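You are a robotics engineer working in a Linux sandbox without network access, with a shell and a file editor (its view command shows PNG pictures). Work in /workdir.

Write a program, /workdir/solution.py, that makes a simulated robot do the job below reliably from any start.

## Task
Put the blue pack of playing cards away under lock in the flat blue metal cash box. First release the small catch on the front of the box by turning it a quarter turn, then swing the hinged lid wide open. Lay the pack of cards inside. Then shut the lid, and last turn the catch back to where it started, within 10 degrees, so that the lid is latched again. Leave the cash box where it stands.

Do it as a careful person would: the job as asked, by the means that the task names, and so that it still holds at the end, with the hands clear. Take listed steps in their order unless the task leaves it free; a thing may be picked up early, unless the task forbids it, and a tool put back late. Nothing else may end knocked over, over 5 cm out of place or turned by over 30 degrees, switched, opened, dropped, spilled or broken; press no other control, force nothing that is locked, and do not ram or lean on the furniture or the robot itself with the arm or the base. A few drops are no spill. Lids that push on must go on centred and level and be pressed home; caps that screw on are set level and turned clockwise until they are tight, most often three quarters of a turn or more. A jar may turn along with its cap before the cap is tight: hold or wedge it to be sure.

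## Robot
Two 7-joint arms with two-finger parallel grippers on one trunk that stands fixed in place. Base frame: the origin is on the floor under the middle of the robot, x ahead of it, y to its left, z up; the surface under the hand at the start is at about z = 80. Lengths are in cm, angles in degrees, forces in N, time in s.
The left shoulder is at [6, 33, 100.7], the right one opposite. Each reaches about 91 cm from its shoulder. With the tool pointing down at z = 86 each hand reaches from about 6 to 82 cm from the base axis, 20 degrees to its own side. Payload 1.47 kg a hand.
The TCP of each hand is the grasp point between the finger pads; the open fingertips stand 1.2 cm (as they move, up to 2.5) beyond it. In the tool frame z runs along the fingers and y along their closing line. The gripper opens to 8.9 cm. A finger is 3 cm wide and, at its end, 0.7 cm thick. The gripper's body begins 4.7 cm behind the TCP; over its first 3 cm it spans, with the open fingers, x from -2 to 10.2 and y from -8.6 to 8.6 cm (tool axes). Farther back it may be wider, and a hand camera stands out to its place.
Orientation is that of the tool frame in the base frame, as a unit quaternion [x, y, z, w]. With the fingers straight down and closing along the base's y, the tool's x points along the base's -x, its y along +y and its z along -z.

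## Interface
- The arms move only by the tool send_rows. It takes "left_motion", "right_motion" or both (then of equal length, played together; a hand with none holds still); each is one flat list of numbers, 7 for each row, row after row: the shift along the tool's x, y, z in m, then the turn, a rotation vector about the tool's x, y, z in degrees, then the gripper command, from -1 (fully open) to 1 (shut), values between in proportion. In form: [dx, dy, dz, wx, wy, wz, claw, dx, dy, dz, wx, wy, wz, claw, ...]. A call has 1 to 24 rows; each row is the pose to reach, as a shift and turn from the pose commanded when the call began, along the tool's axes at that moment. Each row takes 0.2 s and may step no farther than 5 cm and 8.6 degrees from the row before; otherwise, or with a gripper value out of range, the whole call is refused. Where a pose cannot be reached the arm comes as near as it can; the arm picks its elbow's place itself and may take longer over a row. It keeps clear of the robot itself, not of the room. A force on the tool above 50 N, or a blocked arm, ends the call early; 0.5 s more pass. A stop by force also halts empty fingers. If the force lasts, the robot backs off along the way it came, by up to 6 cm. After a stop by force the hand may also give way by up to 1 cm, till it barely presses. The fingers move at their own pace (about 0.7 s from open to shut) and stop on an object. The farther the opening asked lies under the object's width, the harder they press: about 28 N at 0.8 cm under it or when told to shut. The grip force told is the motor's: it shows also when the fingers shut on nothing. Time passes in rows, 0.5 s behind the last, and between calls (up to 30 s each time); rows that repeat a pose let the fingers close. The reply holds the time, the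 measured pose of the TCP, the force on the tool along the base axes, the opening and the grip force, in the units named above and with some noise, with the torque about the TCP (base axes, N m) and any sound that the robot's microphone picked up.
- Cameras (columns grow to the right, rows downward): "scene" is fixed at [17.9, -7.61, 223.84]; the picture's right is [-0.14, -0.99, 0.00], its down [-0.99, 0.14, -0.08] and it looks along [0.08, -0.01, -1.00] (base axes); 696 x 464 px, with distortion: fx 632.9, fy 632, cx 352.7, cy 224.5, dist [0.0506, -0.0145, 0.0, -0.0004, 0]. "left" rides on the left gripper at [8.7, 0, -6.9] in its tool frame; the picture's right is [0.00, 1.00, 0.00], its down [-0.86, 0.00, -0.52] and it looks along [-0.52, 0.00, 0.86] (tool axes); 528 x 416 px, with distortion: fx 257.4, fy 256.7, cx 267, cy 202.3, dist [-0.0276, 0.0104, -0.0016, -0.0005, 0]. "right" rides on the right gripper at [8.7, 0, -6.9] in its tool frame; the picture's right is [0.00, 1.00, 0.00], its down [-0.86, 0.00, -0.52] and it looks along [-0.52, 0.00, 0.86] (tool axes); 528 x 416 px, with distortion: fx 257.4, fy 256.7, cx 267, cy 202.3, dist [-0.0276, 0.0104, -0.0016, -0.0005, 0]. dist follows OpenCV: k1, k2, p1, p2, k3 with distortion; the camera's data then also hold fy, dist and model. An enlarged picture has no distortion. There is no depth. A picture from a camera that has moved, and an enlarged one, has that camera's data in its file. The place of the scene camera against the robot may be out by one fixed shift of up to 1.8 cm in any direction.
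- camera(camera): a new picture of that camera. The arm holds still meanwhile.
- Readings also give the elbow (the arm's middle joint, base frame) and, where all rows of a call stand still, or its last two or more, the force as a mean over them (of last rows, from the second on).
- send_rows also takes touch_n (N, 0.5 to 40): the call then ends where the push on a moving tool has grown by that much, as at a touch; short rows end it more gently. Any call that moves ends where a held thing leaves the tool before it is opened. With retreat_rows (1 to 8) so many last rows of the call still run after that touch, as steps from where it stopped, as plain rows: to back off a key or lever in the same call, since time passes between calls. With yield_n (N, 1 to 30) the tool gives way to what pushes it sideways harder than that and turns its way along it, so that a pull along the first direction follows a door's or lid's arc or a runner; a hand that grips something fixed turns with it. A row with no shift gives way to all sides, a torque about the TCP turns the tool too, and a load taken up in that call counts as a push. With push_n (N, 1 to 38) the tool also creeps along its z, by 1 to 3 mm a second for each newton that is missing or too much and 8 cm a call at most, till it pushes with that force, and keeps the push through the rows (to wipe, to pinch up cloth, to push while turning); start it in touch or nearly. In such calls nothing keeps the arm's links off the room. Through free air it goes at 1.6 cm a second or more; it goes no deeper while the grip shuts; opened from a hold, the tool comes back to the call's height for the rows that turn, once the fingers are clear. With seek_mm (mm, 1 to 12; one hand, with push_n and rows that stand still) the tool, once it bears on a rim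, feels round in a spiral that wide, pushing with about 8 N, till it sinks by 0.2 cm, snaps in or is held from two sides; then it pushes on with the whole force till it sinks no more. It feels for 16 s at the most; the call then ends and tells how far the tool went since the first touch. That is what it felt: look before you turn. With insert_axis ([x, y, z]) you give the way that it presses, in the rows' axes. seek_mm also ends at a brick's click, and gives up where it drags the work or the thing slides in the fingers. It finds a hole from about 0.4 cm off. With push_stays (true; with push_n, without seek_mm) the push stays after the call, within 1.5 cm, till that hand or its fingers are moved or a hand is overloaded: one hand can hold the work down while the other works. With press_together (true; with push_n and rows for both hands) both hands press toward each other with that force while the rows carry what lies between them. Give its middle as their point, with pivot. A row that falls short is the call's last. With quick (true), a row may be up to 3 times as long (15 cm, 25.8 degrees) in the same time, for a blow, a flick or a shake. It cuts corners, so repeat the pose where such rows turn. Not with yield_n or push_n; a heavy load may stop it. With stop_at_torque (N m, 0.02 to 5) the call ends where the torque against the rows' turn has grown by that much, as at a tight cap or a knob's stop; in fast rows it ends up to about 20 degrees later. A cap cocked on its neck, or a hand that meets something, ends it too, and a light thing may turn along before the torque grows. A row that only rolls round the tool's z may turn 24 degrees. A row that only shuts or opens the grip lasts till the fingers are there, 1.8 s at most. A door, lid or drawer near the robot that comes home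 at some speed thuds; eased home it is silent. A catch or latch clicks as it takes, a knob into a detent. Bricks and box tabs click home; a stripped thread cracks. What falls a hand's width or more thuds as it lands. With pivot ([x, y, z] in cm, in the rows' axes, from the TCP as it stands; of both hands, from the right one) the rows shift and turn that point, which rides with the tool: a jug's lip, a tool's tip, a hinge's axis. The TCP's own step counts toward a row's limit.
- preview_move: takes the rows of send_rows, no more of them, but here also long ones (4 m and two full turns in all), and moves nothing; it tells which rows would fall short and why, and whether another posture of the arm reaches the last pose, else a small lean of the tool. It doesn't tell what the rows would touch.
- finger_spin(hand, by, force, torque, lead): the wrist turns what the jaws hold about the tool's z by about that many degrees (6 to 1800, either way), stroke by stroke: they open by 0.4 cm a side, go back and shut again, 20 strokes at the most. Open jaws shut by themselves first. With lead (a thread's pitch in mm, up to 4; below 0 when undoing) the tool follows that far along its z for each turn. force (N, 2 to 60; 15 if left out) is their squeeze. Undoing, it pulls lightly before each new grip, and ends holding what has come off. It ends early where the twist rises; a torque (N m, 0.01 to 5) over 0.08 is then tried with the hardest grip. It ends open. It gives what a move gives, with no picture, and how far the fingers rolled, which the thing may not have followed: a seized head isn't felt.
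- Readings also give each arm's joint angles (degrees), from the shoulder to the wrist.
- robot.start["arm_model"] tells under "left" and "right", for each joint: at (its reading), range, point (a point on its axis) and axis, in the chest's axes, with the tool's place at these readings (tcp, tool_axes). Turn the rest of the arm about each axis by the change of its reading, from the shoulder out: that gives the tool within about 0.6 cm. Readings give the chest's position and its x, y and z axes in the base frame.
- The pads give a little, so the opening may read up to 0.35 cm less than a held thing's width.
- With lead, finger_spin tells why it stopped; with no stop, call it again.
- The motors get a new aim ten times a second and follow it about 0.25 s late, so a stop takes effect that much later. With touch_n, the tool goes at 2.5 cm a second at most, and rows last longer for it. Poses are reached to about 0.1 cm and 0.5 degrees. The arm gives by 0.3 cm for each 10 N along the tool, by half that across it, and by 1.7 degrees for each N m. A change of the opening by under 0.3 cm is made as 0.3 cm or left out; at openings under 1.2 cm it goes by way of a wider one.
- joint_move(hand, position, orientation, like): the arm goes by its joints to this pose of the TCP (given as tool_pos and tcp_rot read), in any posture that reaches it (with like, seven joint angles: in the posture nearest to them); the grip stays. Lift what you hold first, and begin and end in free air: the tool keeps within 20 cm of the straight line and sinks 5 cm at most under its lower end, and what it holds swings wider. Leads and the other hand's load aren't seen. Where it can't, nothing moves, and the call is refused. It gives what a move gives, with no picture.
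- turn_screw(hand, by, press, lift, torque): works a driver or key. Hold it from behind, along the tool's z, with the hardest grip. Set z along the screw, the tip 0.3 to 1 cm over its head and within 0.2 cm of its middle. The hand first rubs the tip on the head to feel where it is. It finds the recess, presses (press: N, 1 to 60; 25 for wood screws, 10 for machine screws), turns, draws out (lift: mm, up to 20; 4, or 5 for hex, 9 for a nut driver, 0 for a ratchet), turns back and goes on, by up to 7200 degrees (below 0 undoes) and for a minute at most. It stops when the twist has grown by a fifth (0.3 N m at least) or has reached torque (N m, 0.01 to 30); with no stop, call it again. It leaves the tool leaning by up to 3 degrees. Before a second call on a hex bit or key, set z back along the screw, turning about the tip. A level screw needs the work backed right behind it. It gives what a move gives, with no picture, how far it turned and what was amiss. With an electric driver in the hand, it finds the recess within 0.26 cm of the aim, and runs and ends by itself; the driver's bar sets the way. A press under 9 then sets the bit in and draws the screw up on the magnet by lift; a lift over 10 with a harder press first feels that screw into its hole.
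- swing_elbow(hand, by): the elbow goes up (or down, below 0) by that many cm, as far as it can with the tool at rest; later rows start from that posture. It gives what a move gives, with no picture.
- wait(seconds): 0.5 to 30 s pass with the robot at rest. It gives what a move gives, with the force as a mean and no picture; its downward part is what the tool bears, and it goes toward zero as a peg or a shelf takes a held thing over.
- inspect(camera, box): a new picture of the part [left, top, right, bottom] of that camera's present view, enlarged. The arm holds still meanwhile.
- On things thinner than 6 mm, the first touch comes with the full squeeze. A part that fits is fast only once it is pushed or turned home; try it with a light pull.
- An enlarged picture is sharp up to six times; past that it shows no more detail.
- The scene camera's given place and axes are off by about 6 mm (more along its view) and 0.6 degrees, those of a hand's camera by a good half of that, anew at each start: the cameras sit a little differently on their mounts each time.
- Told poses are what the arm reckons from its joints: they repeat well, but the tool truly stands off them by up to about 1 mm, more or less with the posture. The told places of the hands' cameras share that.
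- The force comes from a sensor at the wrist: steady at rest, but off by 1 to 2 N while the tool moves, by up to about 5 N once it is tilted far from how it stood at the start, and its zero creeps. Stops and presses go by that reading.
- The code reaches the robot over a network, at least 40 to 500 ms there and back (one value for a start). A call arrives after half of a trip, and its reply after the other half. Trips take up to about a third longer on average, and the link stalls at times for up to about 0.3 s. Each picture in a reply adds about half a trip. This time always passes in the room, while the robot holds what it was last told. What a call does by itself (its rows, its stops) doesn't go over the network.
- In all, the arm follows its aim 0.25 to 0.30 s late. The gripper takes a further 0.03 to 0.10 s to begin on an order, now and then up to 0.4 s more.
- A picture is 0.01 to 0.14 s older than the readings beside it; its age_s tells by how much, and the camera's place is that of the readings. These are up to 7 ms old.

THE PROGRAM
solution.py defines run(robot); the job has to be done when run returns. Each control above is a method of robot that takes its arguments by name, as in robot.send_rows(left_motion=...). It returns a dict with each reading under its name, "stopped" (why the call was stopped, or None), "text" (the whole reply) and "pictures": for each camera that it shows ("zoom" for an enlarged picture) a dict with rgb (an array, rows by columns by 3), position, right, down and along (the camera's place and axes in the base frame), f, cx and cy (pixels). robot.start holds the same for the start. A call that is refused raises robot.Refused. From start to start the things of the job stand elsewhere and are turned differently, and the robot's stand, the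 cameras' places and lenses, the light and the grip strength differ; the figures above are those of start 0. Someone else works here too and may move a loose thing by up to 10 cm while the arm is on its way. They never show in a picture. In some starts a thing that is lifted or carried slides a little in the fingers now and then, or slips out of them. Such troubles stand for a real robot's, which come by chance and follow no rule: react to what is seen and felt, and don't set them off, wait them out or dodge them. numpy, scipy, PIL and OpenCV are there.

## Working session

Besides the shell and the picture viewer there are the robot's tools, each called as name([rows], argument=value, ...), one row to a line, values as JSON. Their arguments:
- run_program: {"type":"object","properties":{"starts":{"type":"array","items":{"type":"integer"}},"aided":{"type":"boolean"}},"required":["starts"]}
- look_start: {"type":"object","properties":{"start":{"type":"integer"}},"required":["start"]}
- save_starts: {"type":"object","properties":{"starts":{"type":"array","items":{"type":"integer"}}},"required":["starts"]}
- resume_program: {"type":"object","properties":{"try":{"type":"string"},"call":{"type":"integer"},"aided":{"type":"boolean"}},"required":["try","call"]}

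Start 0 reads:
time: 0.0
left_tool_pos: [35.17, 17.11, 123.79]
left_tcp_rot: [0.0, 1.0, 0.0, 0.0]
left_wrist_force: [0.0, 0.0, 0.0]
left_torque: [0.0, 0.0, 0.0]
left_finger_gap: 8.89
left_grip_force: 0.0
left_joint angles: [73.8, -22.9, -29.8, 89.4, -11.9, 110.4, -138.2]
left_elbow: [6.51, 40.61, 129.51]
right_tool_pos: [37.31, -11.95, 122.3]
right_tcp_rot: [0.0, 1.0, -0.002, 0.0]
right_wrist_force: [0.0, 0.0, 0.0]
right_torque: [0.0, 0.0, 0.0]
right_finger_gap: 8.89
right_grip_force: 0.1
right_joint angles: [51.1, -12.1, -13.7, 86.3, -3.1, 105.6, -143.2]
right_elbow: [6.2, -34.69, 130.4]
chest position: [0.0, 0.01, 100.69]
chest axes: [[1.0, 0.0, 0.0], [0.0, 1.0, 0.0], [0.0, 0.0, 1.0]]
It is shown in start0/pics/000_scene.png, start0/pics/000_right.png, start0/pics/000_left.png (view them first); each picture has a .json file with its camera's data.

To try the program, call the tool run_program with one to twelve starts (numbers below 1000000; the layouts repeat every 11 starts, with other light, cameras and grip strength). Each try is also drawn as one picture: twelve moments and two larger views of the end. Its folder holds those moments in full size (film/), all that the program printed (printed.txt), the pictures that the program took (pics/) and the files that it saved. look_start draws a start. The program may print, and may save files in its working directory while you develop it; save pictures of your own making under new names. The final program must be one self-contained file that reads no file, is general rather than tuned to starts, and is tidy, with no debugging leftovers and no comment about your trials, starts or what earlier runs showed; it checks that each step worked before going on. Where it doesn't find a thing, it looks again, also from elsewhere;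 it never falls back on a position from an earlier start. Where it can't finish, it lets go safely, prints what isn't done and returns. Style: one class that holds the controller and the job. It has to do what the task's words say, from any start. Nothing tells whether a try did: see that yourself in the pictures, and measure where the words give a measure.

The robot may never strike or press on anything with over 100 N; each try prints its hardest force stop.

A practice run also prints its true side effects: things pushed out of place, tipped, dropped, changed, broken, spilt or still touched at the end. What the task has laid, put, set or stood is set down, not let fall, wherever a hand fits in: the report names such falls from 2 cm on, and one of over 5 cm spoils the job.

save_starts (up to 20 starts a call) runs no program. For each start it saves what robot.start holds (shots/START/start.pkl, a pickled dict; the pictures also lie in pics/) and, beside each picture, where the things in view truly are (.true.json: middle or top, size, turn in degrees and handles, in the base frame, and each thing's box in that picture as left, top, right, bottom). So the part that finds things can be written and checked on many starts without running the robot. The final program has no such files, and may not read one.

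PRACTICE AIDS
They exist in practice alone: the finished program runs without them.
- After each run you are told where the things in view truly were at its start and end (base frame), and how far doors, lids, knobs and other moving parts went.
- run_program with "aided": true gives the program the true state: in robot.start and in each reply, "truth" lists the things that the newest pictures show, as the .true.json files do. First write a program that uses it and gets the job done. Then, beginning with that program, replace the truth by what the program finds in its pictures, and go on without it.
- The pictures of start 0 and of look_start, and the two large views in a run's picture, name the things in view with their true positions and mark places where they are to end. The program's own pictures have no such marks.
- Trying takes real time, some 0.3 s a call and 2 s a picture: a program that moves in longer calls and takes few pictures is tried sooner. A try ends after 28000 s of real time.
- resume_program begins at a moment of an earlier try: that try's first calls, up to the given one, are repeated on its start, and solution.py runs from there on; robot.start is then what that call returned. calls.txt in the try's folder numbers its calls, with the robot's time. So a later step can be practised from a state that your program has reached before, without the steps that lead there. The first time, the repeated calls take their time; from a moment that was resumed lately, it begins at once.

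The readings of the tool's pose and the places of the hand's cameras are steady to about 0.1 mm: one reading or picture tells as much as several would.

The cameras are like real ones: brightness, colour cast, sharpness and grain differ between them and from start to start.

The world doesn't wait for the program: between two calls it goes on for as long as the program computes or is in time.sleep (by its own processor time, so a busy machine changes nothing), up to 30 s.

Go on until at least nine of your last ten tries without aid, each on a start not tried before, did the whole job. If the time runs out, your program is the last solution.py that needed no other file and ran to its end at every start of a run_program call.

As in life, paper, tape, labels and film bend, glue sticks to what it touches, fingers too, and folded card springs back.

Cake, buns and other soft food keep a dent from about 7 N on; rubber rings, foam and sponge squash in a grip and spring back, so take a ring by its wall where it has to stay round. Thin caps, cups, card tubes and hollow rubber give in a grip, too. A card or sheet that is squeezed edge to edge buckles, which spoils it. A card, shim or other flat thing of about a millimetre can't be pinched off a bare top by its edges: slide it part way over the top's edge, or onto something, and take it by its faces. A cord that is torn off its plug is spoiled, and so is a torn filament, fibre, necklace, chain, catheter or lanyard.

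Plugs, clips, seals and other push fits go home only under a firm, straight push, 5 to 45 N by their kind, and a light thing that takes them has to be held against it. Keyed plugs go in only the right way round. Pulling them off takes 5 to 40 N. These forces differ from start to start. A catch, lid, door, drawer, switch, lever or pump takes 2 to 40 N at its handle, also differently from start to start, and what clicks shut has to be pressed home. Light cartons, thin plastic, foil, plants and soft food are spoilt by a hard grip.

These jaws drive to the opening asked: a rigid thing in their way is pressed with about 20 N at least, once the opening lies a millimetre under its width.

```bash
cd /workdir; ls -laR . | head -50; cat start0/pics/*.json; nproc; free -g; python3 -c "import numpy, scipy, cv2, PIL; print(numpy.__version__, scipy.__version__, cv2.__version__, PIL.__version__)"; python3 --version
```

```text
.:
total 16
drwxr-xr-x  4 agent agent 4096 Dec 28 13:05 .
drwxr-xr-x 22 root  root  4096 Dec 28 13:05 ..
drwxr-xr-x  2 agent agent 4096 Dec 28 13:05 pics
drwxr-xr-x  3 agent agent 4096 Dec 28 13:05 start0

./pics:
total 8
drwxr-xr-x 2 agent agent 4096 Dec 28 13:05 .
drwxr-xr-x 4 agent agent 4096 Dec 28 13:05 ..

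./start0:
total 12
drwxr-xr-x 3 agent agent 4096 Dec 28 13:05 .
drwxr-xr-x 4 agent agent 4096 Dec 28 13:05 ..
drwxr-xr-x 2 agent agent 4096 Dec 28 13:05 pics

./start0/pics:
total 920
drwxr-xr-x 2 agent agent   4096 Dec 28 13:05 .
drwxr-xr-x 3 agent agent   4096 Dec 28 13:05 ..
-rw-r--r-- 1 agent agent    270 Jan  1  1970 000_left.json
-rw-r--r-- 1 agent agent 278355 Jan  1  1970 000_left.png
-rw-r--r-- 1 agent agent    276 Jan  1  1970 000_right.json
-rw-r--r-- 1 agent agent 282367 Jan  1  1970 000_right.png
-rw-r--r-- 1 agent agent    270 Jan  1  1970 000_scene.json
-rw-r--r-- 1 agent agent 357100 Jan  1  1970 000_scene.png
{"position": [26.49, 17.11, 130.75], "right": [0.0006, 1.0, 0.002], "down": [0.856, -0.0015, 0.5169], "along": [0.5169, 0.0014, -0.856], "f": 257.4, "cx": 267.0, "cy": 202.3, "fy": 256.7, "dist": [-0.0276, 0.0104, -0.0016, -0.0005, 0], "model": "radial", "age_s": 0.119}{"position": [28.67, -11.95, 129.24], "right": [-0.0005, 1.0, -0.0027], "down": [0.8555, 0.0018, 0.5179], "along": [0.5179, -0.0021, -0.8555], "f": 257.4, "cx": 267.0, "cy": 202.3, "fy": 256.7, "dist": [-0.0276, 0.0104, -0.0016, -0.0005, 0], "model": "radial", "age_s": 0.118}{"position": [17.9, -7.61, 223.84], "right": [-0.145, -0.9894, 0.0], "down": [-0.9864, 0.1445, -0.0777], "along": [0.0768, -0.0113, -0.997], "f": 632.9, "cx": 352.7, "cy": 224.5, "fy": 632.0, "dist": [0.0506, -0.0145, 0.0, -0.0004, 0], "model": "radial", "age_s": 0.117}2
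               total        used        free      shared  buff/cache   available
Mem:               3           0           3           0           0           3
Swap:              0           0           0
2.3.5 1.16.1 4.12.0 12.3.0
Python 3.13.15
```

View /workdir/start0/pics/000_scene.png

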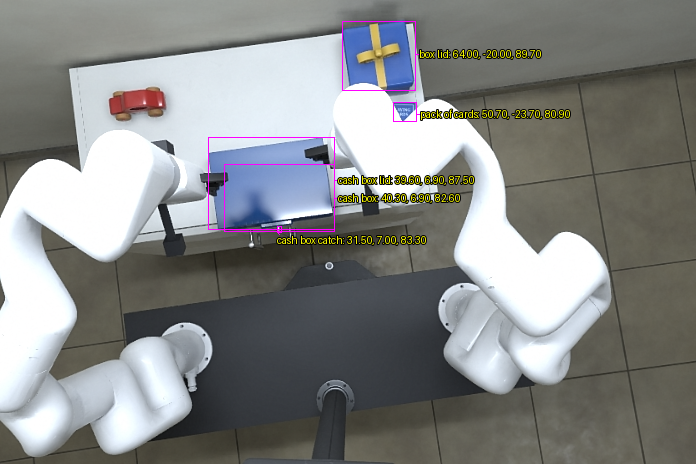

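View /workdir/start0/pics/000_right.png

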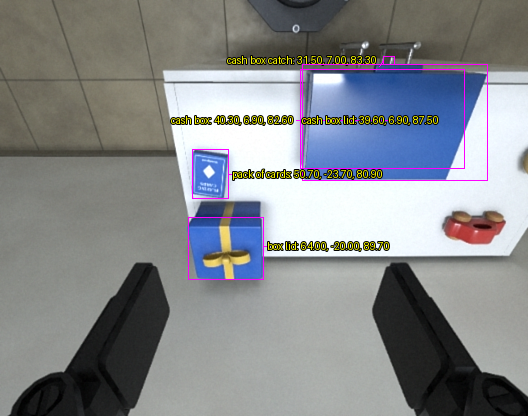

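View /workdir/start0/pics/000_left.png

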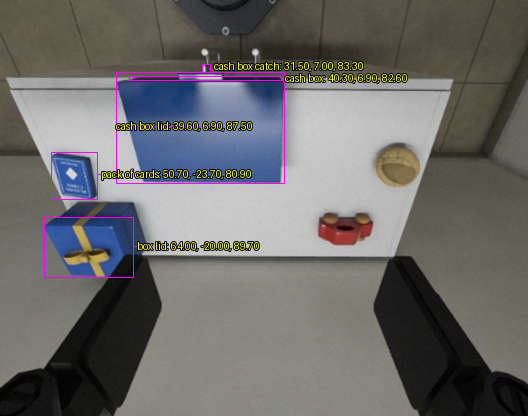

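save_starts(starts=[0,1,2,3,4,5,6,7,8,9,10,11,12,13,14,15,16,17,18,19])

```text
shots/0: start.pkl, pics/000_scene.true.json, pics/000_right.true.json, pics/000_left.true.json
shots/1: start.pkl, pics/000_scene.true.json, pics/000_right.true.json, pics/000_left.true.json
shots/2: start.pkl, pics/000_scene.true.json, pics/000_right.true.json, pics/000_left.true.json
shots/3: start.pkl, pics/000_scene.true.json, pics/000_right.true.json, pics/000_left.true.json
shots/4: start.pkl, pics/000_scene.true.json, pics/000_right.true.json, pics/000_left.true.json
shots/5: start.pkl, pics/000_scene.true.json, pics/000_right.true.json, pics/000_left.true.json
shots/6: start.pkl, pics/000_scene.true.json, pics/000_right.true.json, pics/000_left.true.json
shots/7: start.pkl, pics/000_scene.true.json, pics/000_right.true.json, pics/000_left.true.json
shots/8: start.pkl, pics/000_scene.true.json, pics/000_right.true.json, pics/000_left.true.json
shots/9: start.pkl, pics/000_scene.true.json, pics/000_right.true.json, pics/000_left.true.json
shots/10: start.pkl, pics/000_scene.true.json, pics/000_right.true.json, pics/000_left.true.json
shots/11: start.pkl, pics/000_scene.true.json, pics/000_right.true.json, pics/000_left.true.json
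shots/12: start.pkl, pics/000_scene.true.json, pics/000_right.true.json, pics/000_left.true.json
shots/13: start.pkl, pics/000_scene.true.json, pics/000_right.true.json, pics/000_left.true.json
shots/14: start.pkl, pics/000_scene.true.json, pics/000_right.true.json, pics/000_left.true.json
shots/15: start.pkl, pics/000_scene.true.json, pics/000_right.true.json, pics/000_left.true.json
shots/16: start.pkl, pics/000_scene.true.json, pics/000_right.true.json, pics/000_left.true.json
shots/17: start.pkl, pics/000_scene.true.json, pics/000_right.true.json, pics/000_left.true.json
shots/18: start.pkl, pics/000_scene.true.json, pics/000_right.true.json, pics/000_left.true.json
shots/19: start.pkl, pics/000_scene.true.json, pics/000_right.true.json, pics/000_left.true.json
```

look_start(start=1)

```text
time: 0.0
left_tool_pos: [34.67, 18.26, 117.19]
left_tcp_rot: [-0.001, 1.0, 0.0, 0.0]
left_wrist_force: [0.0, 0.0, 0.0]
left_torque: [0.0, 0.0, 0.0]
left_finger_gap: 8.89
left_grip_force: 0.1
left_joint angles: [55.3, -28.1, -18.6, 107.7, -8.8, 99.1, -142.6]
left_elbow: [2.01, 41.71, 128.91]
right_tool_pos: [31.56, -5.49, 122.47]
right_tcp_rot: [-0.001, 1.0, 0.0, 0.0]
right_wrist_force: [0.0, 0.0, 0.0]
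right_torque: [0.0, 0.0, 0.0]
right_finger_gap: 8.89
right_grip_force: 0.1
right_joint angles: [42.0, -12.0, 4.1, 86.3, 0.9, 105.6, -133.8]
right_elbow: [5.02, -33.41, 130.39]
chest position: [-0.01, 0.0, 100.71]
chest axes: [[1.0, 0.0004, 0.0], [-0.0004, 1.0, 0.0], [0.0, 0.0, 1.0]]
pictures: runs/002_start1/pics/000_scene.png, runs/002_start1/pics/000_right.png, runs/002_start1/pics/000_left.png
```

```bash
cd /workdir; ls -R shots/0; cat shots/0/pics/*.true.json; python3 -c "
import pickle
d=pickle.load(open('shots/0/start.pkl','rb'))
for k,v in d.items():
    if k=='pictures':
        for c,p in v.items():
            print(c,{a:(b if a!='rgb' else b.shape) for a,b in p.items()})
    else: print(k,':',v)
"
```

```text
shots/0:
pics
start.pkl

shots/0/pics:
000_left.json
000_left.png
000_left.true.json
000_right.json
000_right.png
000_right.true.json
000_scene.json
000_scene.png
000_scene.true.json
{"time_s": 0.0, "things": [{"name": "cash box catch", "centre": [31.5, 7.0, 83.3], "handles": [[30.3, 6.9, 82.9]], "moves": "turns", "axis": [-1.0, 0.0, 0.0], "pivot": [31.6, 6.9, 82.9], "now": 0.0, "shut_open": [0.0, 90.0], "box": [202, 64, 210, 72]}, {"name": "cash box lid", "centre": [39.6, 6.9, 87.5], "handles": [[30.8, 6.9, 86.8]], "moves": "turns", "axis": [0.0, 1.0, 0.0], "pivot": [48.6, 6.9, 85.3], "now": -0.0, "shut_open": [0.0, 105.0], "box": [116, 72, 284, 183]}, {"name": "pack of cards", "centre": [50.7, -23.7, 80.9], "size": [6.6, 9.2, 1.9], "yaw": -99.0, "tilt": 0, "foot_top_z": [80.0, 81.9], "box": [51, 152, 97, 199]}, {"name": "box lid", "centre": [64.0, -20.0, 89.7], "size": [13.9, 13.9, 5.2], "yaw": 90.0, "tilt": 0, "foot_top_z": [87.1, 92.3], "box": [44, 217, 133, 277]}, {"name": "cash box", "centre": [40.3, 6.9, 82.6], "size": [25.0, 17.4, 5.3], "yaw":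 -90.0, "tilt": 0, "foot_top_z": [80.0, 85.3], "box": [129, 76, 281, 80]}]}{"time_s": 0.0, "things": [{"name": "cash box catch", "centre": [31.5, 7.0, 83.3], "handles": [[30.3, 6.9, 82.9]], "moves": "turns", "axis": [-1.0, 0.0, 0.0], "pivot": [31.6, 6.9, 82.9], "now": 0.0, "shut_open": [0.0, 90.0], "box": [383, 56, 394, 64]}, {"name": "cash box lid", "centre": [39.6, 6.9, 87.5], "handles": [[30.8, 6.9, 86.8]], "moves": "turns", "axis": [0.0, 1.0, 0.0], "pivot": [48.6, 6.9, 85.3], "now": -0.0, "shut_open": [0.0, 105.0], "box": [302, 64, 487, 180]}, {"name": "pack of cards", "centre": [50.7, -23.7, 80.9], "size": [6.6, 9.2, 1.9], "yaw": -99.0, "tilt": 0, "foot_top_z": [80.0, 81.9], "box": [192, 149, 228, 198]}, {"name": "box lid", "centre": [64.0, -20.0, 89.7], "size": [13.9, 13.9, 5.2], "yaw": 90.0, "tilt": 0, "foot_top_z": [87.1, 92.3], "box": [188, 217, 263, 279]}, {"name": "cash box", "centre": [40.3, 6.9, 82.6], "size": [25.0, 17.4, 5.3], "yaw": -90.0, "tilt": 0, "foot_top_z": [80.0, 85.3], "box": [300, 69, 464, 168]}]}{"time_s": 0.0, "things": [{"name": "cash box catch", "centre": [31.5, 7.0, 83.3], "handles": [[30.3, 6.9, 82.9]], "moves": "turns", "axis": [-1.0, 0.0, 0.0], "pivot": [31.6, 6.9, 82.9], "now": 0.0, "shut_open": [0.0, 90.0], "box": [277, 226, 281, 232]}, {"name": "cash box lid", "centre": [39.6, 6.9, 87.5], "handles": [[30.8, 6.9, 86.8]], "moves": "turns", "axis": [0.0, 1.0, 0.0], "pivot": [48.6, 6.9, 85.3], "now": -0.0, "shut_open": [0.0, 105.0], "box": [208, 137, 334, 229]}, {"name": "pack of cards", "centre": [50.7, -23.7, 80.9], "size": [6.6, 9.2, 1.9], "yaw": -99.0, "tilt": 0, "foot_top_z": [80.0, 81.9], "box": [393, 102, 416, 121]}, {"name": "box lid", "centre": [64.0, -20.0, 89.7], "size": [13.9, 13.9, 5.2], "yaw": 90.0, "tilt": 0, "foot_top_z":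 [87.1, 92.3], "box": [342, 21, 415, 90]}, {"name": "cash box", "centre": [40.3, 6.9, 82.6], "size": [25.0, 17.4, 5.3], "yaw": -90.0, "tilt": 0, "foot_top_z": [80.0, 85.3], "box": [224, 164, 334, 231]}]}stopped : None
text : time: 0.0
left_tool_pos: [35.17, 17.11, 123.79]
left_tcp_rot: [0.0, 1.0, 0.0, 0.0]
left_wrist_force: [0.0, 0.0, 0.0]
left_torque: [0.0, 0.0, 0.0]
left_finger_gap: 8.89
left_grip_force: 0.0
left_joint angles: [73.8, -22.9, -29.8, 89.4, -11.9, 110.4, -138.2]
left_elbow: [6.51, 40.61, 129.51]
right_tool_pos: [37.31, -11.95, 122.3]
right_tcp_rot: [0.0, 1.0, -0.002, 0.0]
right_wrist_force: [0.0, 0.0, 0.0]
right_torque: [0.0, 0.0, 0.0]
right_finger_gap: 8.89
right_grip_force: 0.1
right_joint angles: [51.1, -12.1, -13.7, 86.3, -3.1, 105.6, -143.2]
right_elbow: [6.2, -34.69, 130.4]
chest position: [0.0, 0.01, 100.69]
chest axes: [[1.0, 0.0, 0.0], [0.0, 1.0, 0.0], [0.0, 0.0, 1.0]]
time : 0.0
left_tool_pos : [35.17, 17.11, 123.79]
left_tcp_rot : [0.0, 1.0, 0.0, 0.0]
left_wrist_force : [0.0, 0.0, 0.0]
left_torque : [0.0, 0.0, 0.0]
left_finger_gap : 8.89
left_grip_force : 0.0
left_joint angles : [73.8, -22.9, -29.8, 89.4, -11.9, 110.4, -138.2]
left_elbow : [6.51, 40.61, 129.51]
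right_tool_pos : [37.31, -11.95, 122.3]
right_tcp_rot : [0.0, 1.0, -0.002, 0.0]
right_wrist_force : [0.0, 0.0, 0.0]
right_torque : [0.0, 0.0, 0.0]
right_finger_gap : 8.89
right_grip_force : 0.1
right_joint angles : [51.1, -12.1, -13.7, 86.3, -3.1, 105.6, -143.2]
right_elbow : [6.2, -34.69, 130.4]
chest position : [0.0, 0.01, 100.69]
chest axes : [[1.0, 0.0, 0.0], [0.0, 1.0, 0.0], [0.0, 0.0, 1.0]]
scene {'position': array([ 17.9 ,  -7.61, 223.84]), 'right': array([-0.145 , -0.9894,  0.    ]), 'down': array([-0.9864,  0.1445, -0.0777]), 'along': array([ 0.0768, -0.0113, -0.997 ]), 'f': 632.9, 'cx': 352.7, 'cy': 224.5, 'fy': 632.0, 'dist': array([ 0.0506, -0.0145,  0.    , -0.0004,  0.    ]), 'model': 'radial', 'age_s': 0.117, 'rgb': (464, 696, 3)}
right {'position': array([ 28.67, -11.95, 129.24]), 'right': array([-5.0e-04,  1.0e+00, -2.7e-03]), 'down': array([0.8555, 0.0018, 0.5179]), 'along': array([ 0.5179, -0.0021, -0.8555]), 'f': 257.4, 'cx': 267.0, 'cy': 202.3, 'fy': 256.7, 'dist': array([-0.0276,  0.0104, -0.0016, -0.0005,  0.    ]), 'model': 'radial', 'age_s': 0.118, 'rgb': (416, 528, 3)}
left {'position': array([ 26.49,  17.11, 130.75]), 'right': array([6.e-04, 1.e+00, 2.e-03]), 'down': array([ 0.856 , -0.0015,  0.5169]), 'along': array([ 0.5169,  0.0014, -0.856 ]), 'f': 257.4, 'cx': 267.0, 'cy': 202.3, 'fy': 256.7, 'dist': array([-0.0276,  0.0104, -0.0016, -0.0005,  0.    ]), 'model': 'radial', 'age_s': 0.119, 'rgb': (416, 528, 3)}
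arm_model : {'left': {'at': [73.77, -22.88, -29.76, 89.4, -11.88, 110.38, -138.22], 'range': [[-175.0, 175.0], [-116.0, 118.0], [-175.0, 175.0], [-3.0, 181.0], [-175.0, 175.0], [-95.0, 178.0], [-175.0, 175.0]], 'point': [[6.0, 33.0, 0.0], [6.0, 33.0, 0.0], [2.82, 43.94, 27.0], [6.49, 40.63, 28.77], [29.53, 22.16, 47.77], [29.53, 22.16, 47.77], [35.19, 17.1, 38.06]], 'axis': [[0.0, 0.0, -1.0], [0.9602, 0.2795, 0.0], [0.1087, -0.3733, -0.9213], [0.7057, 0.6817, -0.193], [-0.699, 0.6253, -0.3471], [0.6667, 0.7453, 0.0], [0.0008, -0.0008, 1.0]], 'slides': [False, False, False, False, False, False, False], 'tcp': [35.18, 17.12, 23.08], 'tool_axes': [[-1.0, 0.0005, 0.0008], [0.0005, 1.0, 0.0008], [-0.0008, 0.0008, -1.0]]}, 'right': {'at': [51.08, -12.11, -13.68, 86.32, -3.14, 105.55, -143.16], 'range': [[-175.0, 175.0], [-116.0, 118.0], [-175.0, 175.0], [-3.0, 181.0], [-175.0, 175.0], [-95.0, 178.0], [-175.0, 175.0]], 'point': [[6.0, -33.0, 0.0], [6.0, -33.0, 0.0], [2.14, -37.78, 28.65], [6.24, -34.68, 29.72], [31.23, -16.41, 46.3], [31.23, -16.41, 46.3], [37.31, -11.89, 36.58]], 'axis': [[0.0, 0.0, 1.0], [-0.778, 0.6282, 0.0], [-0.1318, -0.1633, 0.9777], [-0.6107, 0.7903, 0.0496], [0.7707, 0.5789, 0.2662], [-0.5999, 0.8001, -0.0031], [0.0003, -0.0037, -1.0]], 'slides': [False, False, False, False, False, False, False], 'tcp': [37.31, -11.94, 21.6], 'tool_axes': [[-1.0, -0.0004, -0.0003], [-0.0004, 1.0, -0.0037], [0.0003, -0.0037, -1.0]]}}
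```

```bash
cd /workdir; mkdir -p tmp; python3 -c "
import pickle, numpy as np, cv2
ims=[]
for s in range(12):
    d=pickle.load(open(f'shots/{s}/start.pkl','rb'))
    im=d['pictures']['scene']['rgb'].copy()
    cv2.putText(im,str(s),(5,25),0,1,(255,0,0),2)
    ims.append(im)
for k in range(2):
    g=np.vstack([np.hstack(ims[6*k+2*i:6*k+2*i+2]) for i in range(3)])
    cv2.imwrite(f'tmp/scene{k}.png',g[:,:,::-1])
"
```

```text
(no output)
```

View /workdir/tmp/scene0.png

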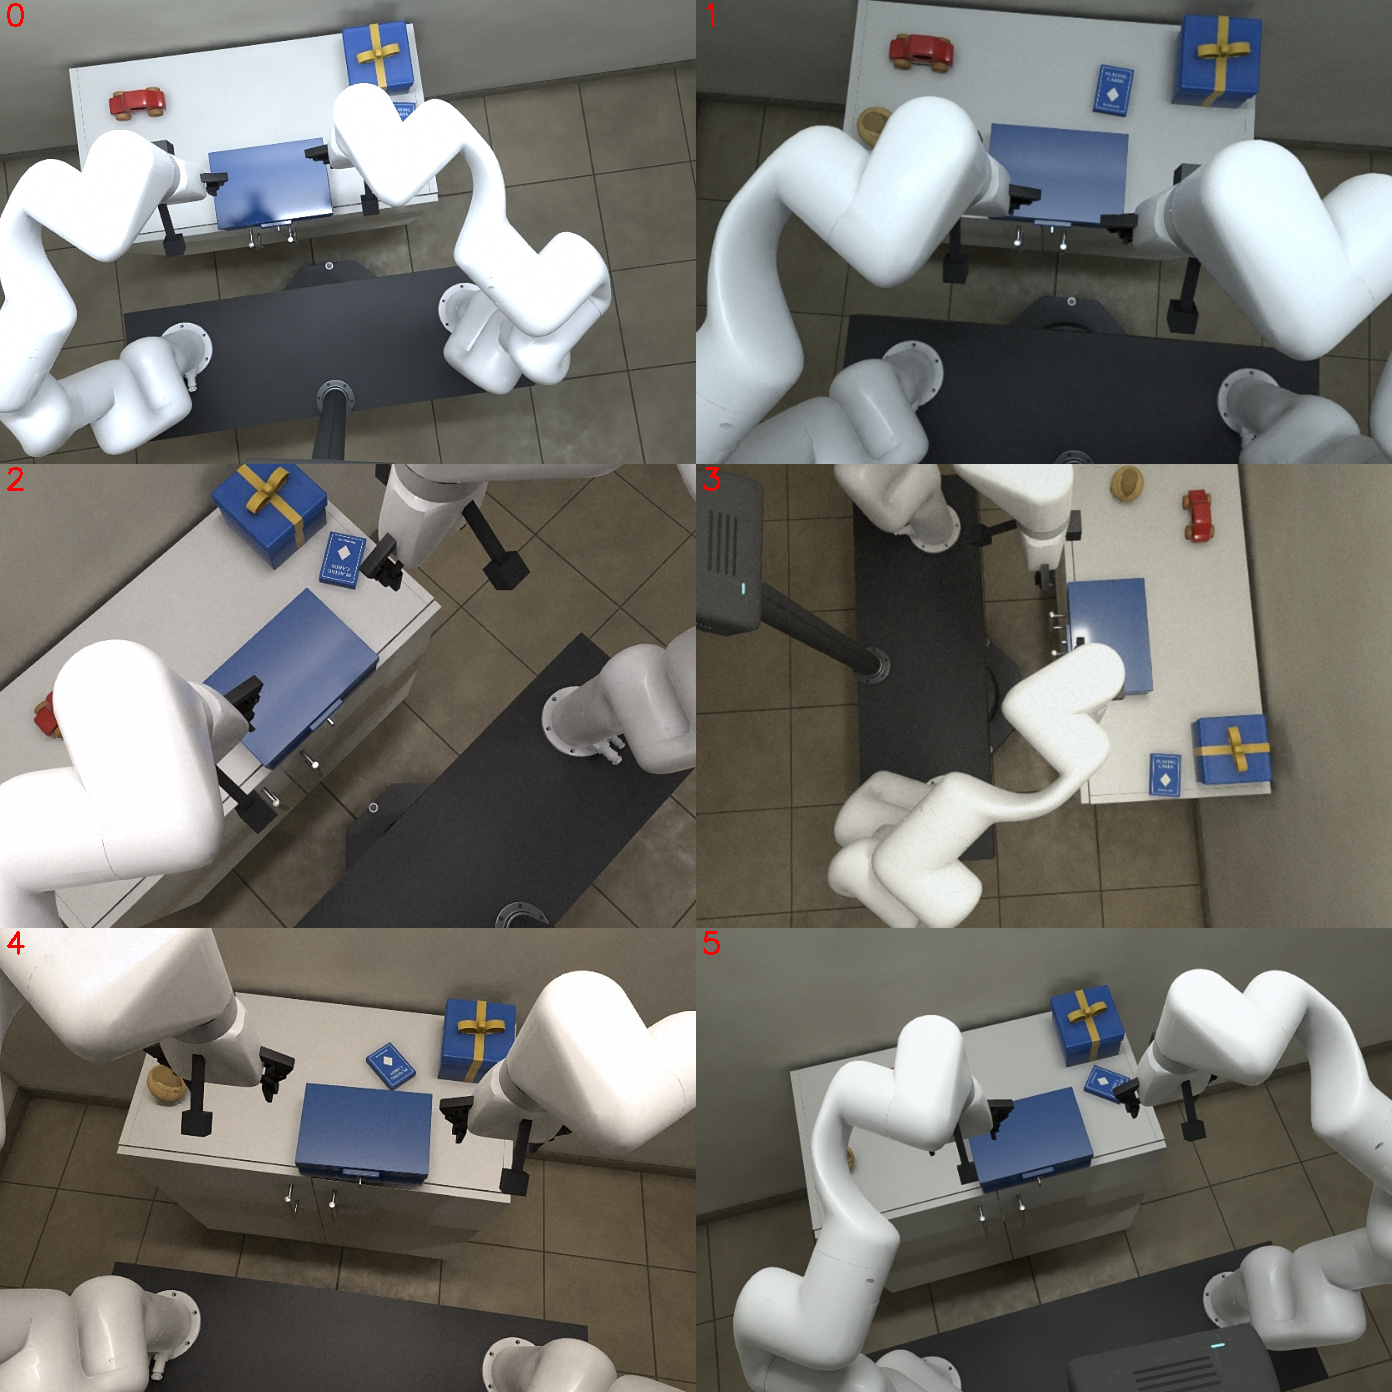

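View /workdir/tmp/scene1.png

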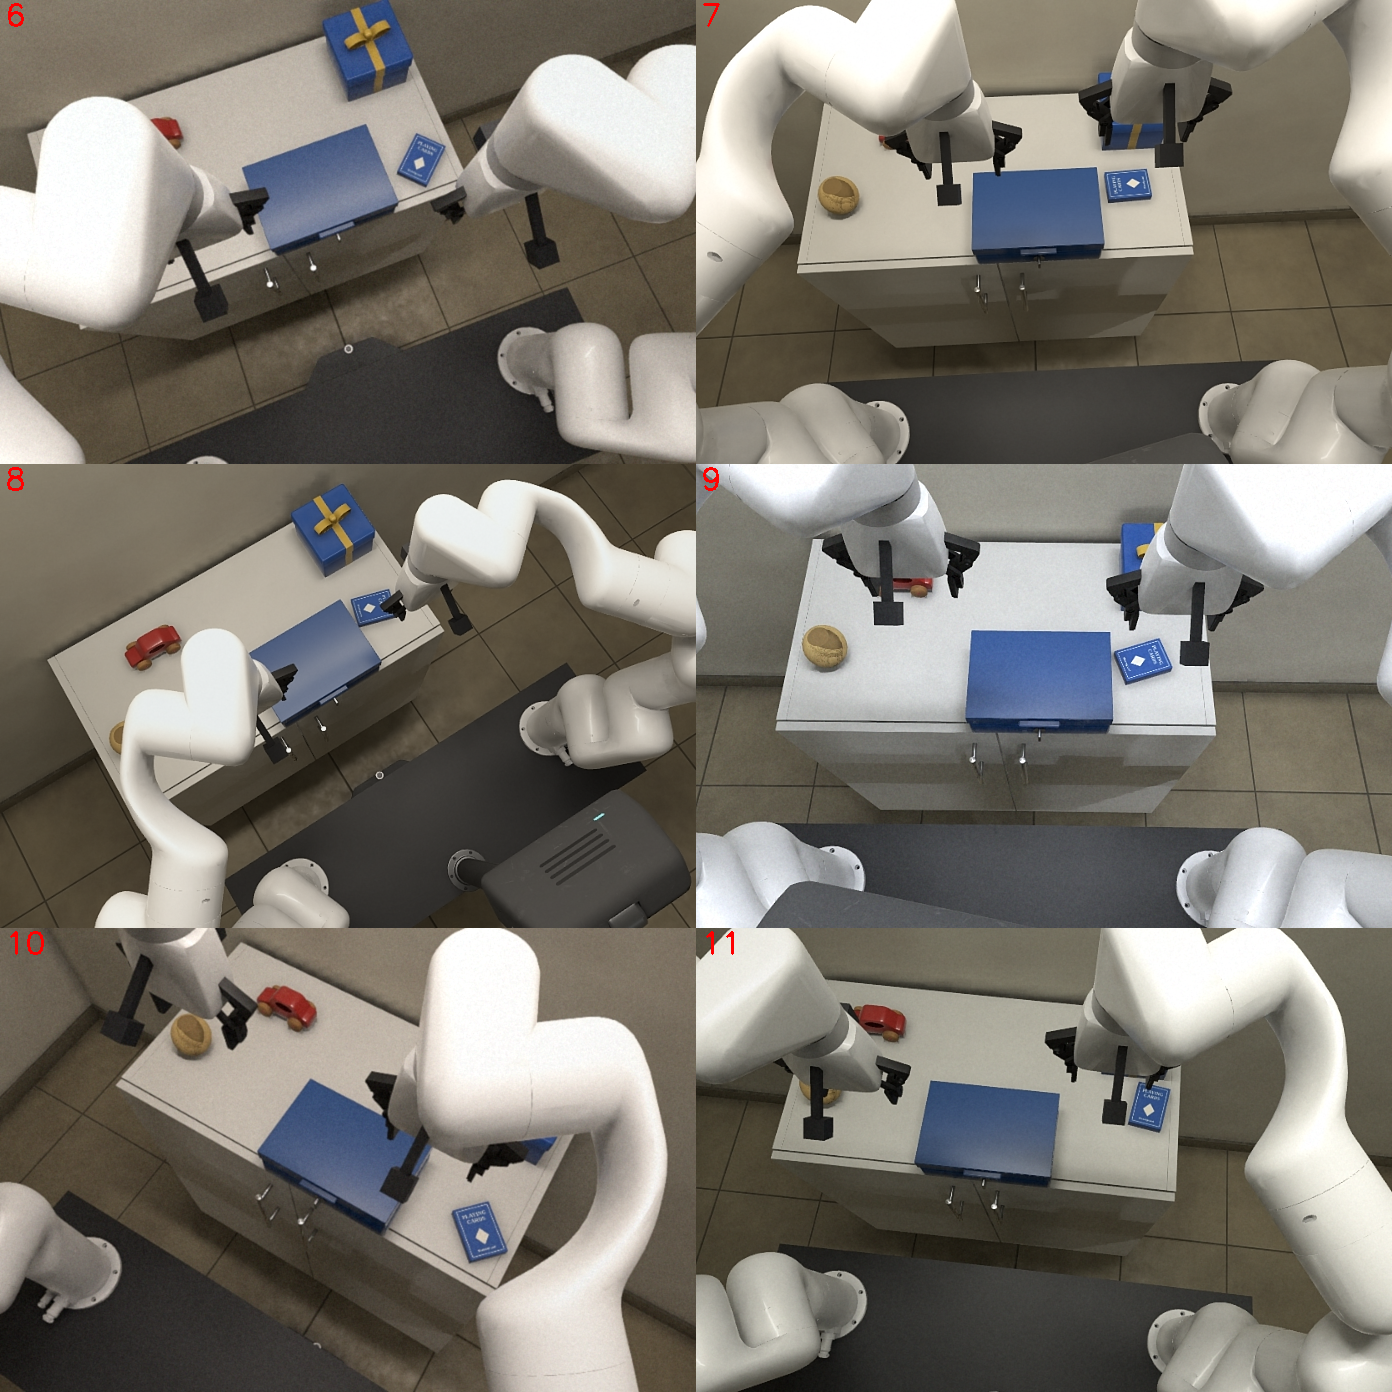

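```bash
cd /workdir; python3 -c "
import json,pickle
for s in range(20):
    T={}
    for c in ['scene','left','right']:
        for t in json.load(open(f'shots/{s}/pics/000_{c}.true.json'))['things']:
            T.setdefault(t['name'],(t,[]))[1].append(c[0])
    d=pickle.load(open(f'shots/{s}/start.pkl','rb'))
    print('==',s,d['left_tool_pos'],d['right_tool_pos'],d['chest position'])
    for n,(t,cs) in sorted(T.items()):
        t=dict(t);t.pop('box');t.pop('name');t.pop('moves',0);t.pop('tilt',0)
        if s<12 or 'catch' in n or 'cards' in n: print('  ',n,''.join(cs),' '.join(f'{k}={v}' for k,v in t.items()).replace(', ',','))
"
```

```text
== 0 [35.17, 17.11, 123.79] [37.31, -11.95, 122.3] [0.0, 0.01, 100.69]
   box lid slr centre=[64.0,-20.0,89.7] size=[13.9,13.9,5.2] yaw=90.0 foot_top_z=[87.1,92.3]
   cash box slr centre=[40.3,6.9,82.6] size=[25.0,17.4,5.3] yaw=-90.0 foot_top_z=[80.0,85.3]
   cash box catch slr centre=[31.5,7.0,83.3] handles=[[30.3,6.9,82.9]] axis=[-1.0,0.0,0.0] pivot=[31.6,6.9,82.9] now=0.0 shut_open=[0.0,90.0]
   cash box lid slr centre=[39.6,6.9,87.5] handles=[[30.8,6.9,86.8]] axis=[0.0,1.0,0.0] pivot=[48.6,6.9,85.3] now=-0.0 shut_open=[0.0,105.0]
   pack of cards slr centre=[50.7,-23.7,80.9] size=[6.6,9.2,1.9] yaw=-99.0 foot_top_z=[80.0,81.9]
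== 1 [34.67, 18.26, 117.19] [31.56, -5.49, 122.47] [-0.01, 0.0, 100.71]
   ball of jute twine slr centre=[52.0,42.0,83.7] size=[7.7,7.7,7.4] yaw=90.0 foot_top_z=[80.0,87.4]
   cash box slr centre=[45.3,7.9,82.6] size=[25.0,17.4,5.3] yaw=-90.0 foot_top_z=[80.0,85.3]
   cash box catch slr centre=[36.5,8.1,83.3] handles=[[35.3,7.9,82.9]] axis=[-1.0,0.0,0.0] pivot=[36.6,7.9,82.9] now=0.0 shut_open=[0.0,90.0]
   cash box lid slr centre=[44.6,7.9,87.5] handles=[[35.8,7.9,86.8]] axis=[0.0,1.0,0.0] pivot=[53.6,7.9,85.3] now=-0.0 shut_open=[0.0,105.0]
   pack of cards slr centre=[63.9,-1.9,80.9] size=[6.6,9.2,1.9] yaw=-96.0 foot_top_z=[80.0,81.9]
== 2 [36.6, 13.95, 119.29] [35.58, -16.31, 125.13] [-0.01, -0.0, 100.71]
   cash box slr centre=[45.3,-1.0,82.6] size=[25.0,17.4,5.3] yaw=-90.0 foot_top_z=[80.0,85.3]
   cash box catch slr centre=[36.5,-0.8,83.3] handles=[[35.3,-1.0,82.9]] axis=[-1.0,0.0,0.0] pivot=[36.6,-1.0,82.9] now=0.0 shut_open=[0.0,90.0]
   cash box lid slr centre=[44.6,-1.0,87.5] handles=[[35.8,-1.0,86.8]] axis=[0.0,1.0,0.0] pivot=[53.6,-1.0,85.3] now=-0.0 shut_open=[0.0,105.0]
   pack of cards slr centre=[55.0,-23.2,80.9] size=[6.6,9.2,1.9] yaw=33.0 foot_top_z=[80.0,81.9]
== 3 [31.05, 7.82, 124.55] [35.88, -15.66, 120.48] [0.01, 0.01, 100.69]
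   cash box slr centre=[45.3,1.0,82.6] size=[25.0,17.4,5.3] yaw=-90.0 foot_top_z=[80.0,85.3]
   cash box catch slr centre=[36.5,1.1,83.3] handles=[[35.3,1.0,82.9]] axis=[-1.0,0.0,0.0] pivot=[36.6,1.0,82.9] now=0.0 shut_open=[0.0,90.0]
   cash box lid slr centre=[44.6,1.0,87.5] handles=[[35.8,1.0,86.8]] axis=[0.0,1.0,0.0] pivot=[53.6,1.0,85.3] now=-0.0 shut_open=[0.0,105.0]
   pack of cards slr centre=[55.6,-29.6,80.9] size=[6.6,9.2,1.9] yaw=-7.0 foot_top_z=[80.0,81.9]
== 4 [35.35, 16.81, 120.7] [34.89, -17.84, 115.98] [0.01, 0.0, 100.69]
   box lid slr centre=[69.0,-20.0,89.7] size=[13.9,13.9,5.2] yaw=90.0 foot_top_z=[87.1,92.3]
   cash box slr centre=[46.0,0.3,82.6] size=[25.0,17.4,5.3] yaw=-88.0 foot_top_z=[80.0,85.3]
   cash box catch slr centre=[37.2,0.2,83.3] handles=[[36.0,0.0,82.9]] axis=[-1.0,-0.03,0.0] pivot=[37.3,0.0,82.9] now=0.0 shut_open=[0.0,90.0]
   cash box lid slr centre=[45.3,0.3,87.5] handles=[[36.5,0.0,86.8]] axis=[-0.03,1.0,0.0] pivot=[54.3,0.6,85.3] now=-0.0 shut_open=[0.0,105.0]
   pack of cards slr centre=[63.6,-3.2,80.9] size=[6.6,9.2,1.9] yaw=134.0 foot_top_z=[80.0,81.9]
== 5 [36.73, 13.28, 124.13] [34.57, -18.37, 124.18] [0.01, 0.02, 100.69]
   cash box catch slr centre=[41.5,0.8,83.3] handles=[[40.3,0.6,82.9]] axis=[-1.0,0.0,0.0] pivot=[41.6,0.6,82.9] now=0.0 shut_open=[0.0,90.0]
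   cash box lid slr centre=[49.6,0.6,87.5] handles=[[40.8,0.6,86.8]] axis=[0.0,1.0,0.0] pivot=[58.6,0.6,85.3] now=-0.0 shut_open=[0.0,105.0]
   pack of cards slr centre=[60.1,-21.2,80.9] size=[6.6,9.2,1.9] yaw=141.0 foot_top_z=[80.0,81.9]
== 6 [37.82, 10.17, 122.2] [31.07, -23.79, 117.86] [0.0, -0.01, 100.69]
   cash box slr centre=[50.3,-6.2,82.6] size=[25.0,17.4,5.3] yaw=-90.0 foot_top_z=[80.0,85.3]
   cash box catch slr centre=[41.5,-6.0,83.3] handles=[[40.3,-6.2,82.9]] axis=[-1.0,0.0,0.0] pivot=[41.6,-6.2,82.9] now=0.0 shut_open=[0.0,90.0]
   cash box lid slr centre=[49.6,-6.2,87.5] handles=[[40.8,-6.2,86.8]] axis=[0.0,1.0,0.0] pivot=[58.6,-6.2,85.3] now=-0.0 shut_open=[0.0,105.0]
   pack of cards slr centre=[49.9,-27.5,80.9] size=[6.6,9.2,1.9] yaw=-137.0 foot_top_z=[80.0,81.9]
== 7 [37.53, 11.12, 116.53] [36.97, -12.93, 123.8] [-0.02, 0.01, 100.71]
   cash box slr centre=[45.3,1.5,82.6] size=[25.0,17.4,5.3] yaw=-90.0 foot_top_z=[80.0,85.3]
   cash box catch slr centre=[36.5,1.6,83.3] handles=[[35.3,1.5,82.9]] axis=[-1.0,0.0,0.0] pivot=[36.6,1.5,82.9] now=0.0 shut_open=[0.0,90.0]
   cash box lid slr centre=[44.6,1.5,87.5] handles=[[35.8,1.5,86.8]] axis=[0.0,1.0,0.0] pivot=[53.6,1.5,85.3] now=-0.0 shut_open=[0.0,105.0]
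   pack of cards slr centre=[52.7,-18.0,80.9] size=[6.6,9.2,1.9] yaw=3.0 foot_top_z=[80.0,81.9]
== 8 [33.58, 20.13, 122.95] [36.46, -14.02, 116.11] [0.0, 0.03, 100.7]
   box lid slr centre=[69.0,-15.0,89.7] size=[13.9,13.9,5.2] yaw=90.0 foot_top_z=[87.1,92.3]
   cash box slr centre=[45.3,5.3,82.6] size=[25.0,17.4,5.3] yaw=-90.0 foot_top_z=[80.0,85.3]
   cash box catch slr centre=[36.5,5.5,83.3] handles=[[35.3,5.3,82.9]] axis=[-1.0,0.0,0.0] pivot=[36.6,5.3,82.9] now=0.0 shut_open=[0.0,90.0]
   cash box lid slr centre=[44.6,5.3,87.5] handles=[[35.8,5.3,86.8]] axis=[0.0,1.0,0.0] pivot=[53.6,5.3,85.3] now=-0.0 shut_open=[0.0,105.0]
   pack of cards slr centre=[49.8,-13.8,80.9] size=[6.6,9.2,1.9] yaw=164.0 foot_top_z=[80.0,81.9]
== 9 [37.33, 11.87, 120.32] [33.99, -19.48, 118.72] [0.0, 0.01, 100.69]
   box lid slr centre=[64.0,-25.0,89.7] size=[13.9,13.9,5.2] yaw=90.0 foot_top_z=[87.1,92.3]
   cash box slr centre=[40.3,-2.9,82.6] size=[25.0,17.4,5.3] yaw=-90.0 foot_top_z=[80.0,85.3]
   cash box catch slr centre=[31.5,-2.7,83.3] handles=[[30.3,-2.9,82.9]] axis=[-1.0,0.0,0.0] pivot=[31.6,-2.9,82.9] now=0.0 shut_open=[0.0,90.0]
   cash box lid slr centre=[39.6,-2.9,87.5] handles=[[30.8,-2.9,86.8]] axis=[0.0,1.0,0.0] pivot=[48.6,-2.9,85.3] now=-0.0 shut_open=[0.0,105.0]
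   pack of cards slr centre=[46.0,-22.1,80.9] size=[6.6,9.2,1.9] yaw=-161.0 foot_top_z=[80.0,81.9]
== 10 [35.8, 15.74, 124.92] [36.5, -14.24, 121.98] [0.0, 0.01, 100.72]
   cash box slr centre=[45.3,2.8,82.6] size=[25.0,17.4,5.3] yaw=-90.0 foot_top_z=[80.0,85.3]
   cash box catch slr centre=[36.5,2.9,83.3] handles=[[35.3,2.8,82.9]] axis=[-1.0,0.0,0.0] pivot=[36.6,2.8,82.9] now=0.0 shut_open=[0.0,90.0]
   cash box lid slr centre=[44.6,2.8,87.5] handles=[[35.8,2.8,86.8]] axis=[0.0,1.0,0.0] pivot=[53.6,2.8,85.3] now=-0.0 shut_open=[0.0,105.0]
   pack of cards slr centre=[45.7,-23.2,80.9] size=[6.6,9.2,1.9] yaw=-44.0 foot_top_z=[80.0,81.9]
== 11 [33.22, 20.75, 115.93] [36.97, -12.93, 120.7] [-0.0, 0.0, 100.72]
   ball of jute twine slr centre=[47.0,42.0,83.7] size=[7.7,7.7,7.4] yaw=90.0 foot_top_z=[80.0,87.4]Traceback (most recent call last):
  File "<string>", line 11, in <module>
    t=dict(t);t.pop('box');t.pop('name');t.pop('moves',0);t.pop('tilt',0)
              ~~~~~^^^^^^^
KeyError: 'box'
```

```bash
cd /workdir; python3 -c "
import json,pickle
for s in range(11,20):
    T={}
    for c in ['scene','left','right']:
        for t in json.load(open(f'shots/{s}/pics/000_{c}.true.json'))['things']:
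            T.setdefault(t['name'],(t,[]))[1].append(c[0])
    for n,(t,cs) in sorted(T.items()):
        if 'catch' in n: print(s,n,t['pivot'],t['axis'])
        if 'cards' in n: print(s,n,t['centre'],t['yaw'])
"
cat > common.py <<'EOF'
import numpy as np, cv2
from scipy.spatial.transform import Rotation as R, Slerp

def unit(v):
    v=np.asarray(v,float); return v/np.linalg.norm(v)
def frame(z,y):
    z=unit(z); y=np.asarray(y,float); y=unit(y-z*(y@z)); return np.column_stack([np.cross(y,z),y,z])
def rot(axis,deg): return R.from_rotvec(unit(axis)*np.radians(deg)).as_matrix()
class Arm:
    def __init__(s,robot):
        s.r=robot; s.last=robot.start
        s.cmd={h:s.pose(h) for h in('left','right')}
        s.claw={'left':-1,'right':-1}
    def pose(s,h): return np.array(s.last[h+'_tool_pos'],float),R.from_quat(s.last[h+'_tcp_rot']).as_matrix()
    def note(s,rep,h,tag=''):
        s.last={**s.last,**rep}
        print(tag,h,'t',rep.get('time'),'pos',rep.get(h+'_tool_pos'),'F',rep.get(h+'_wrist_force'),'T',rep.get(h+'_torque'),'gap',rep.get(h+'_finger_gap'),rep.get(h+'_grip_force'),'q',rep.get(h+'_joint angles'),'stop',rep.get('stopped'))
        extra=[l for l in rep['text'].split('\n') if not l.startswith(('left_','right_','time','chest'))]
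        if extra: print('    >>',extra)
    def rows(s,h,poses,claws):
        p0,R0=s.cmd[h]; out=[]
        for (p,Rm),c in zip(poses,claws):
            out+=list(R0.T@(p-p0)/100)+list(R.from_matrix(R0.T@Rm).as_rotvec(degrees=True))+[c]
        return [float(v) for v in out]
    def path(s,h,poses,claw=None,tag='',**kw):
        if claw is not None: s.claw[h]=claw
        for i in range(0,len(poses),24):
            part=poses[i:i+24]
            rep=s.r.send_rows(**{h+'_motion':s.rows(h,part,[s.claw[h]]*len(part))},**kw)
            s.note(rep,h,tag)
            s.cmd[h]=part[-1]
            if rep['stopped'] or 'yield_n' in kw or 'push_n' in kw:
                s.cmd[h]=s.pose(h)
                if rep['stopped']: break
        return rep
    def line(s,h,p,Rm=None,step=4,turn=7):
        p0,R0=s.cmd[h]; p=np.asarray(p,float)
        if Rm is None: Rm=R0
        rv=R.from_matrix(R0.T@Rm).as_rotvec()
        n=max(1,int(np.ceil(max(np.linalg.norm(p-p0)/step,np.degrees(np.linalg.norm(rv))/turn))))
        return [(p0+(p-p0)*k/n,R0@R.from_rotvec(rv*k/n).as_matrix()) for k in range(1,n+1)]
    def move(s,h,p,Rm=None,claw=None,step=4,turn=7,tag='',**kw):
        return s.path(h,s.line(h,p,Rm,step,turn),claw,tag,**kw)
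    def grip(s,h,gap,n=1,tag='grip'):
        return s.path(h,[s.cmd[h]]*n,float(np.clip(1-2*gap/8.9,-1,1)),tag)
def truth(rep): return {t['name']:t for t in rep['truth']} if isinstance(rep['truth'],list) else rep['truth']
EOF
cat > ex1.py <<'EOF'
def run(robot):
    a=Arm(robot)
    print(robot.start['truth'])
    T=truth(robot.start)
    c=np.array(T['cash box catch']['pivot'])
    a.move('left',[35,35,122])
    for tilt,d in((0,20),(30,15),(55,12)):
        z=np.array([np.sin(np.radians(tilt)),0,-np.cos(np.radians(tilt))])
        Rm=frame(z,[0,1,0])
        a.move('right',c+[-2,0,0]-z*d*0.6+[0,0,4],Rm)
        rep=robot.camera(camera='right'); print(rep['text'], rep.keys())
        p=rep['pictures']['right']
        v=c-p['position']; u=p['cx']+p['f']*(v@p['right'])/(v@p['along']); w=p['cy']+p['f']*(v@p['down'])/(v@p['along'])
        rep=robot.inspect(camera='right',box=[int(u-66),int(w-62),int(u+66),int(w+42)]); print(rep['text'],{k:v for k,v in rep['pictures']['zoom'].items() if k!='rgb'},rep['pictures']['zoom']['rgb'].shape)
    robot.camera(camera='scene')
    Rm=rot([0,0,1],40)@Rm
    a.move('right',c+[-2,0,0]-Rm[:,2]*8+[0,0,3],Rm)
    rep=robot.camera(camera='right'); p=rep['pictures']['right']
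    v=c-p['position']; u=p['cx']+p['f']*(v@p['right'])/(v@p['along']); w=p['cy']+p['f']*(v@p['down'])/(v@p['along'])
    rep=robot.inspect(camera='right',box=[int(u-66),int(w-62),int(u+66),int(w+42)])
EOF
cat common.py ex1.py > solution.py
```

```text
11 cash box catch [31.6, 6.9, 82.9] [-1.0, 0.0, 0.0]
11 pack of cards [50.7, -23.7, 80.9] -99.0
12 cash box catch [36.6, 7.9, 82.9] [-1.0, 0.0, 0.0]
12 pack of cards [63.9, -1.9, 80.9] -96.0
13 cash box catch [36.6, -1.0, 82.9] [-1.0, 0.0, 0.0]
13 pack of cards [55.0, -23.2, 80.9] 33.0
14 cash box catch [36.6, 1.0, 82.9] [-1.0, 0.0, 0.0]
14 pack of cards [55.6, -29.6, 80.9] -7.0
15 cash box catch [37.3, 0.0, 82.9] [-1.0, -0.03, 0.0]
15 pack of cards [63.6, -3.2, 80.9] 134.0
16 cash box catch [41.6, 0.6, 82.9] [-1.0, 0.0, 0.0]
16 pack of cards [60.1, -21.2, 80.9] 141.0
17 cash box catch [41.6, -6.2, 82.9] [-1.0, 0.0, 0.0]
17 pack of cards [49.9, -27.5, 80.9] -137.0
18 cash box catch [36.6, 1.5, 82.9] [-1.0, 0.0, 0.0]
18 pack of cards [52.7, -18.0, 80.9] 3.0
19 cash box catch [36.6, 5.3, 82.9] [-1.0, 0.0, 0.0]
19 pack of cards [49.8, -13.8, 80.9] 164.0
```

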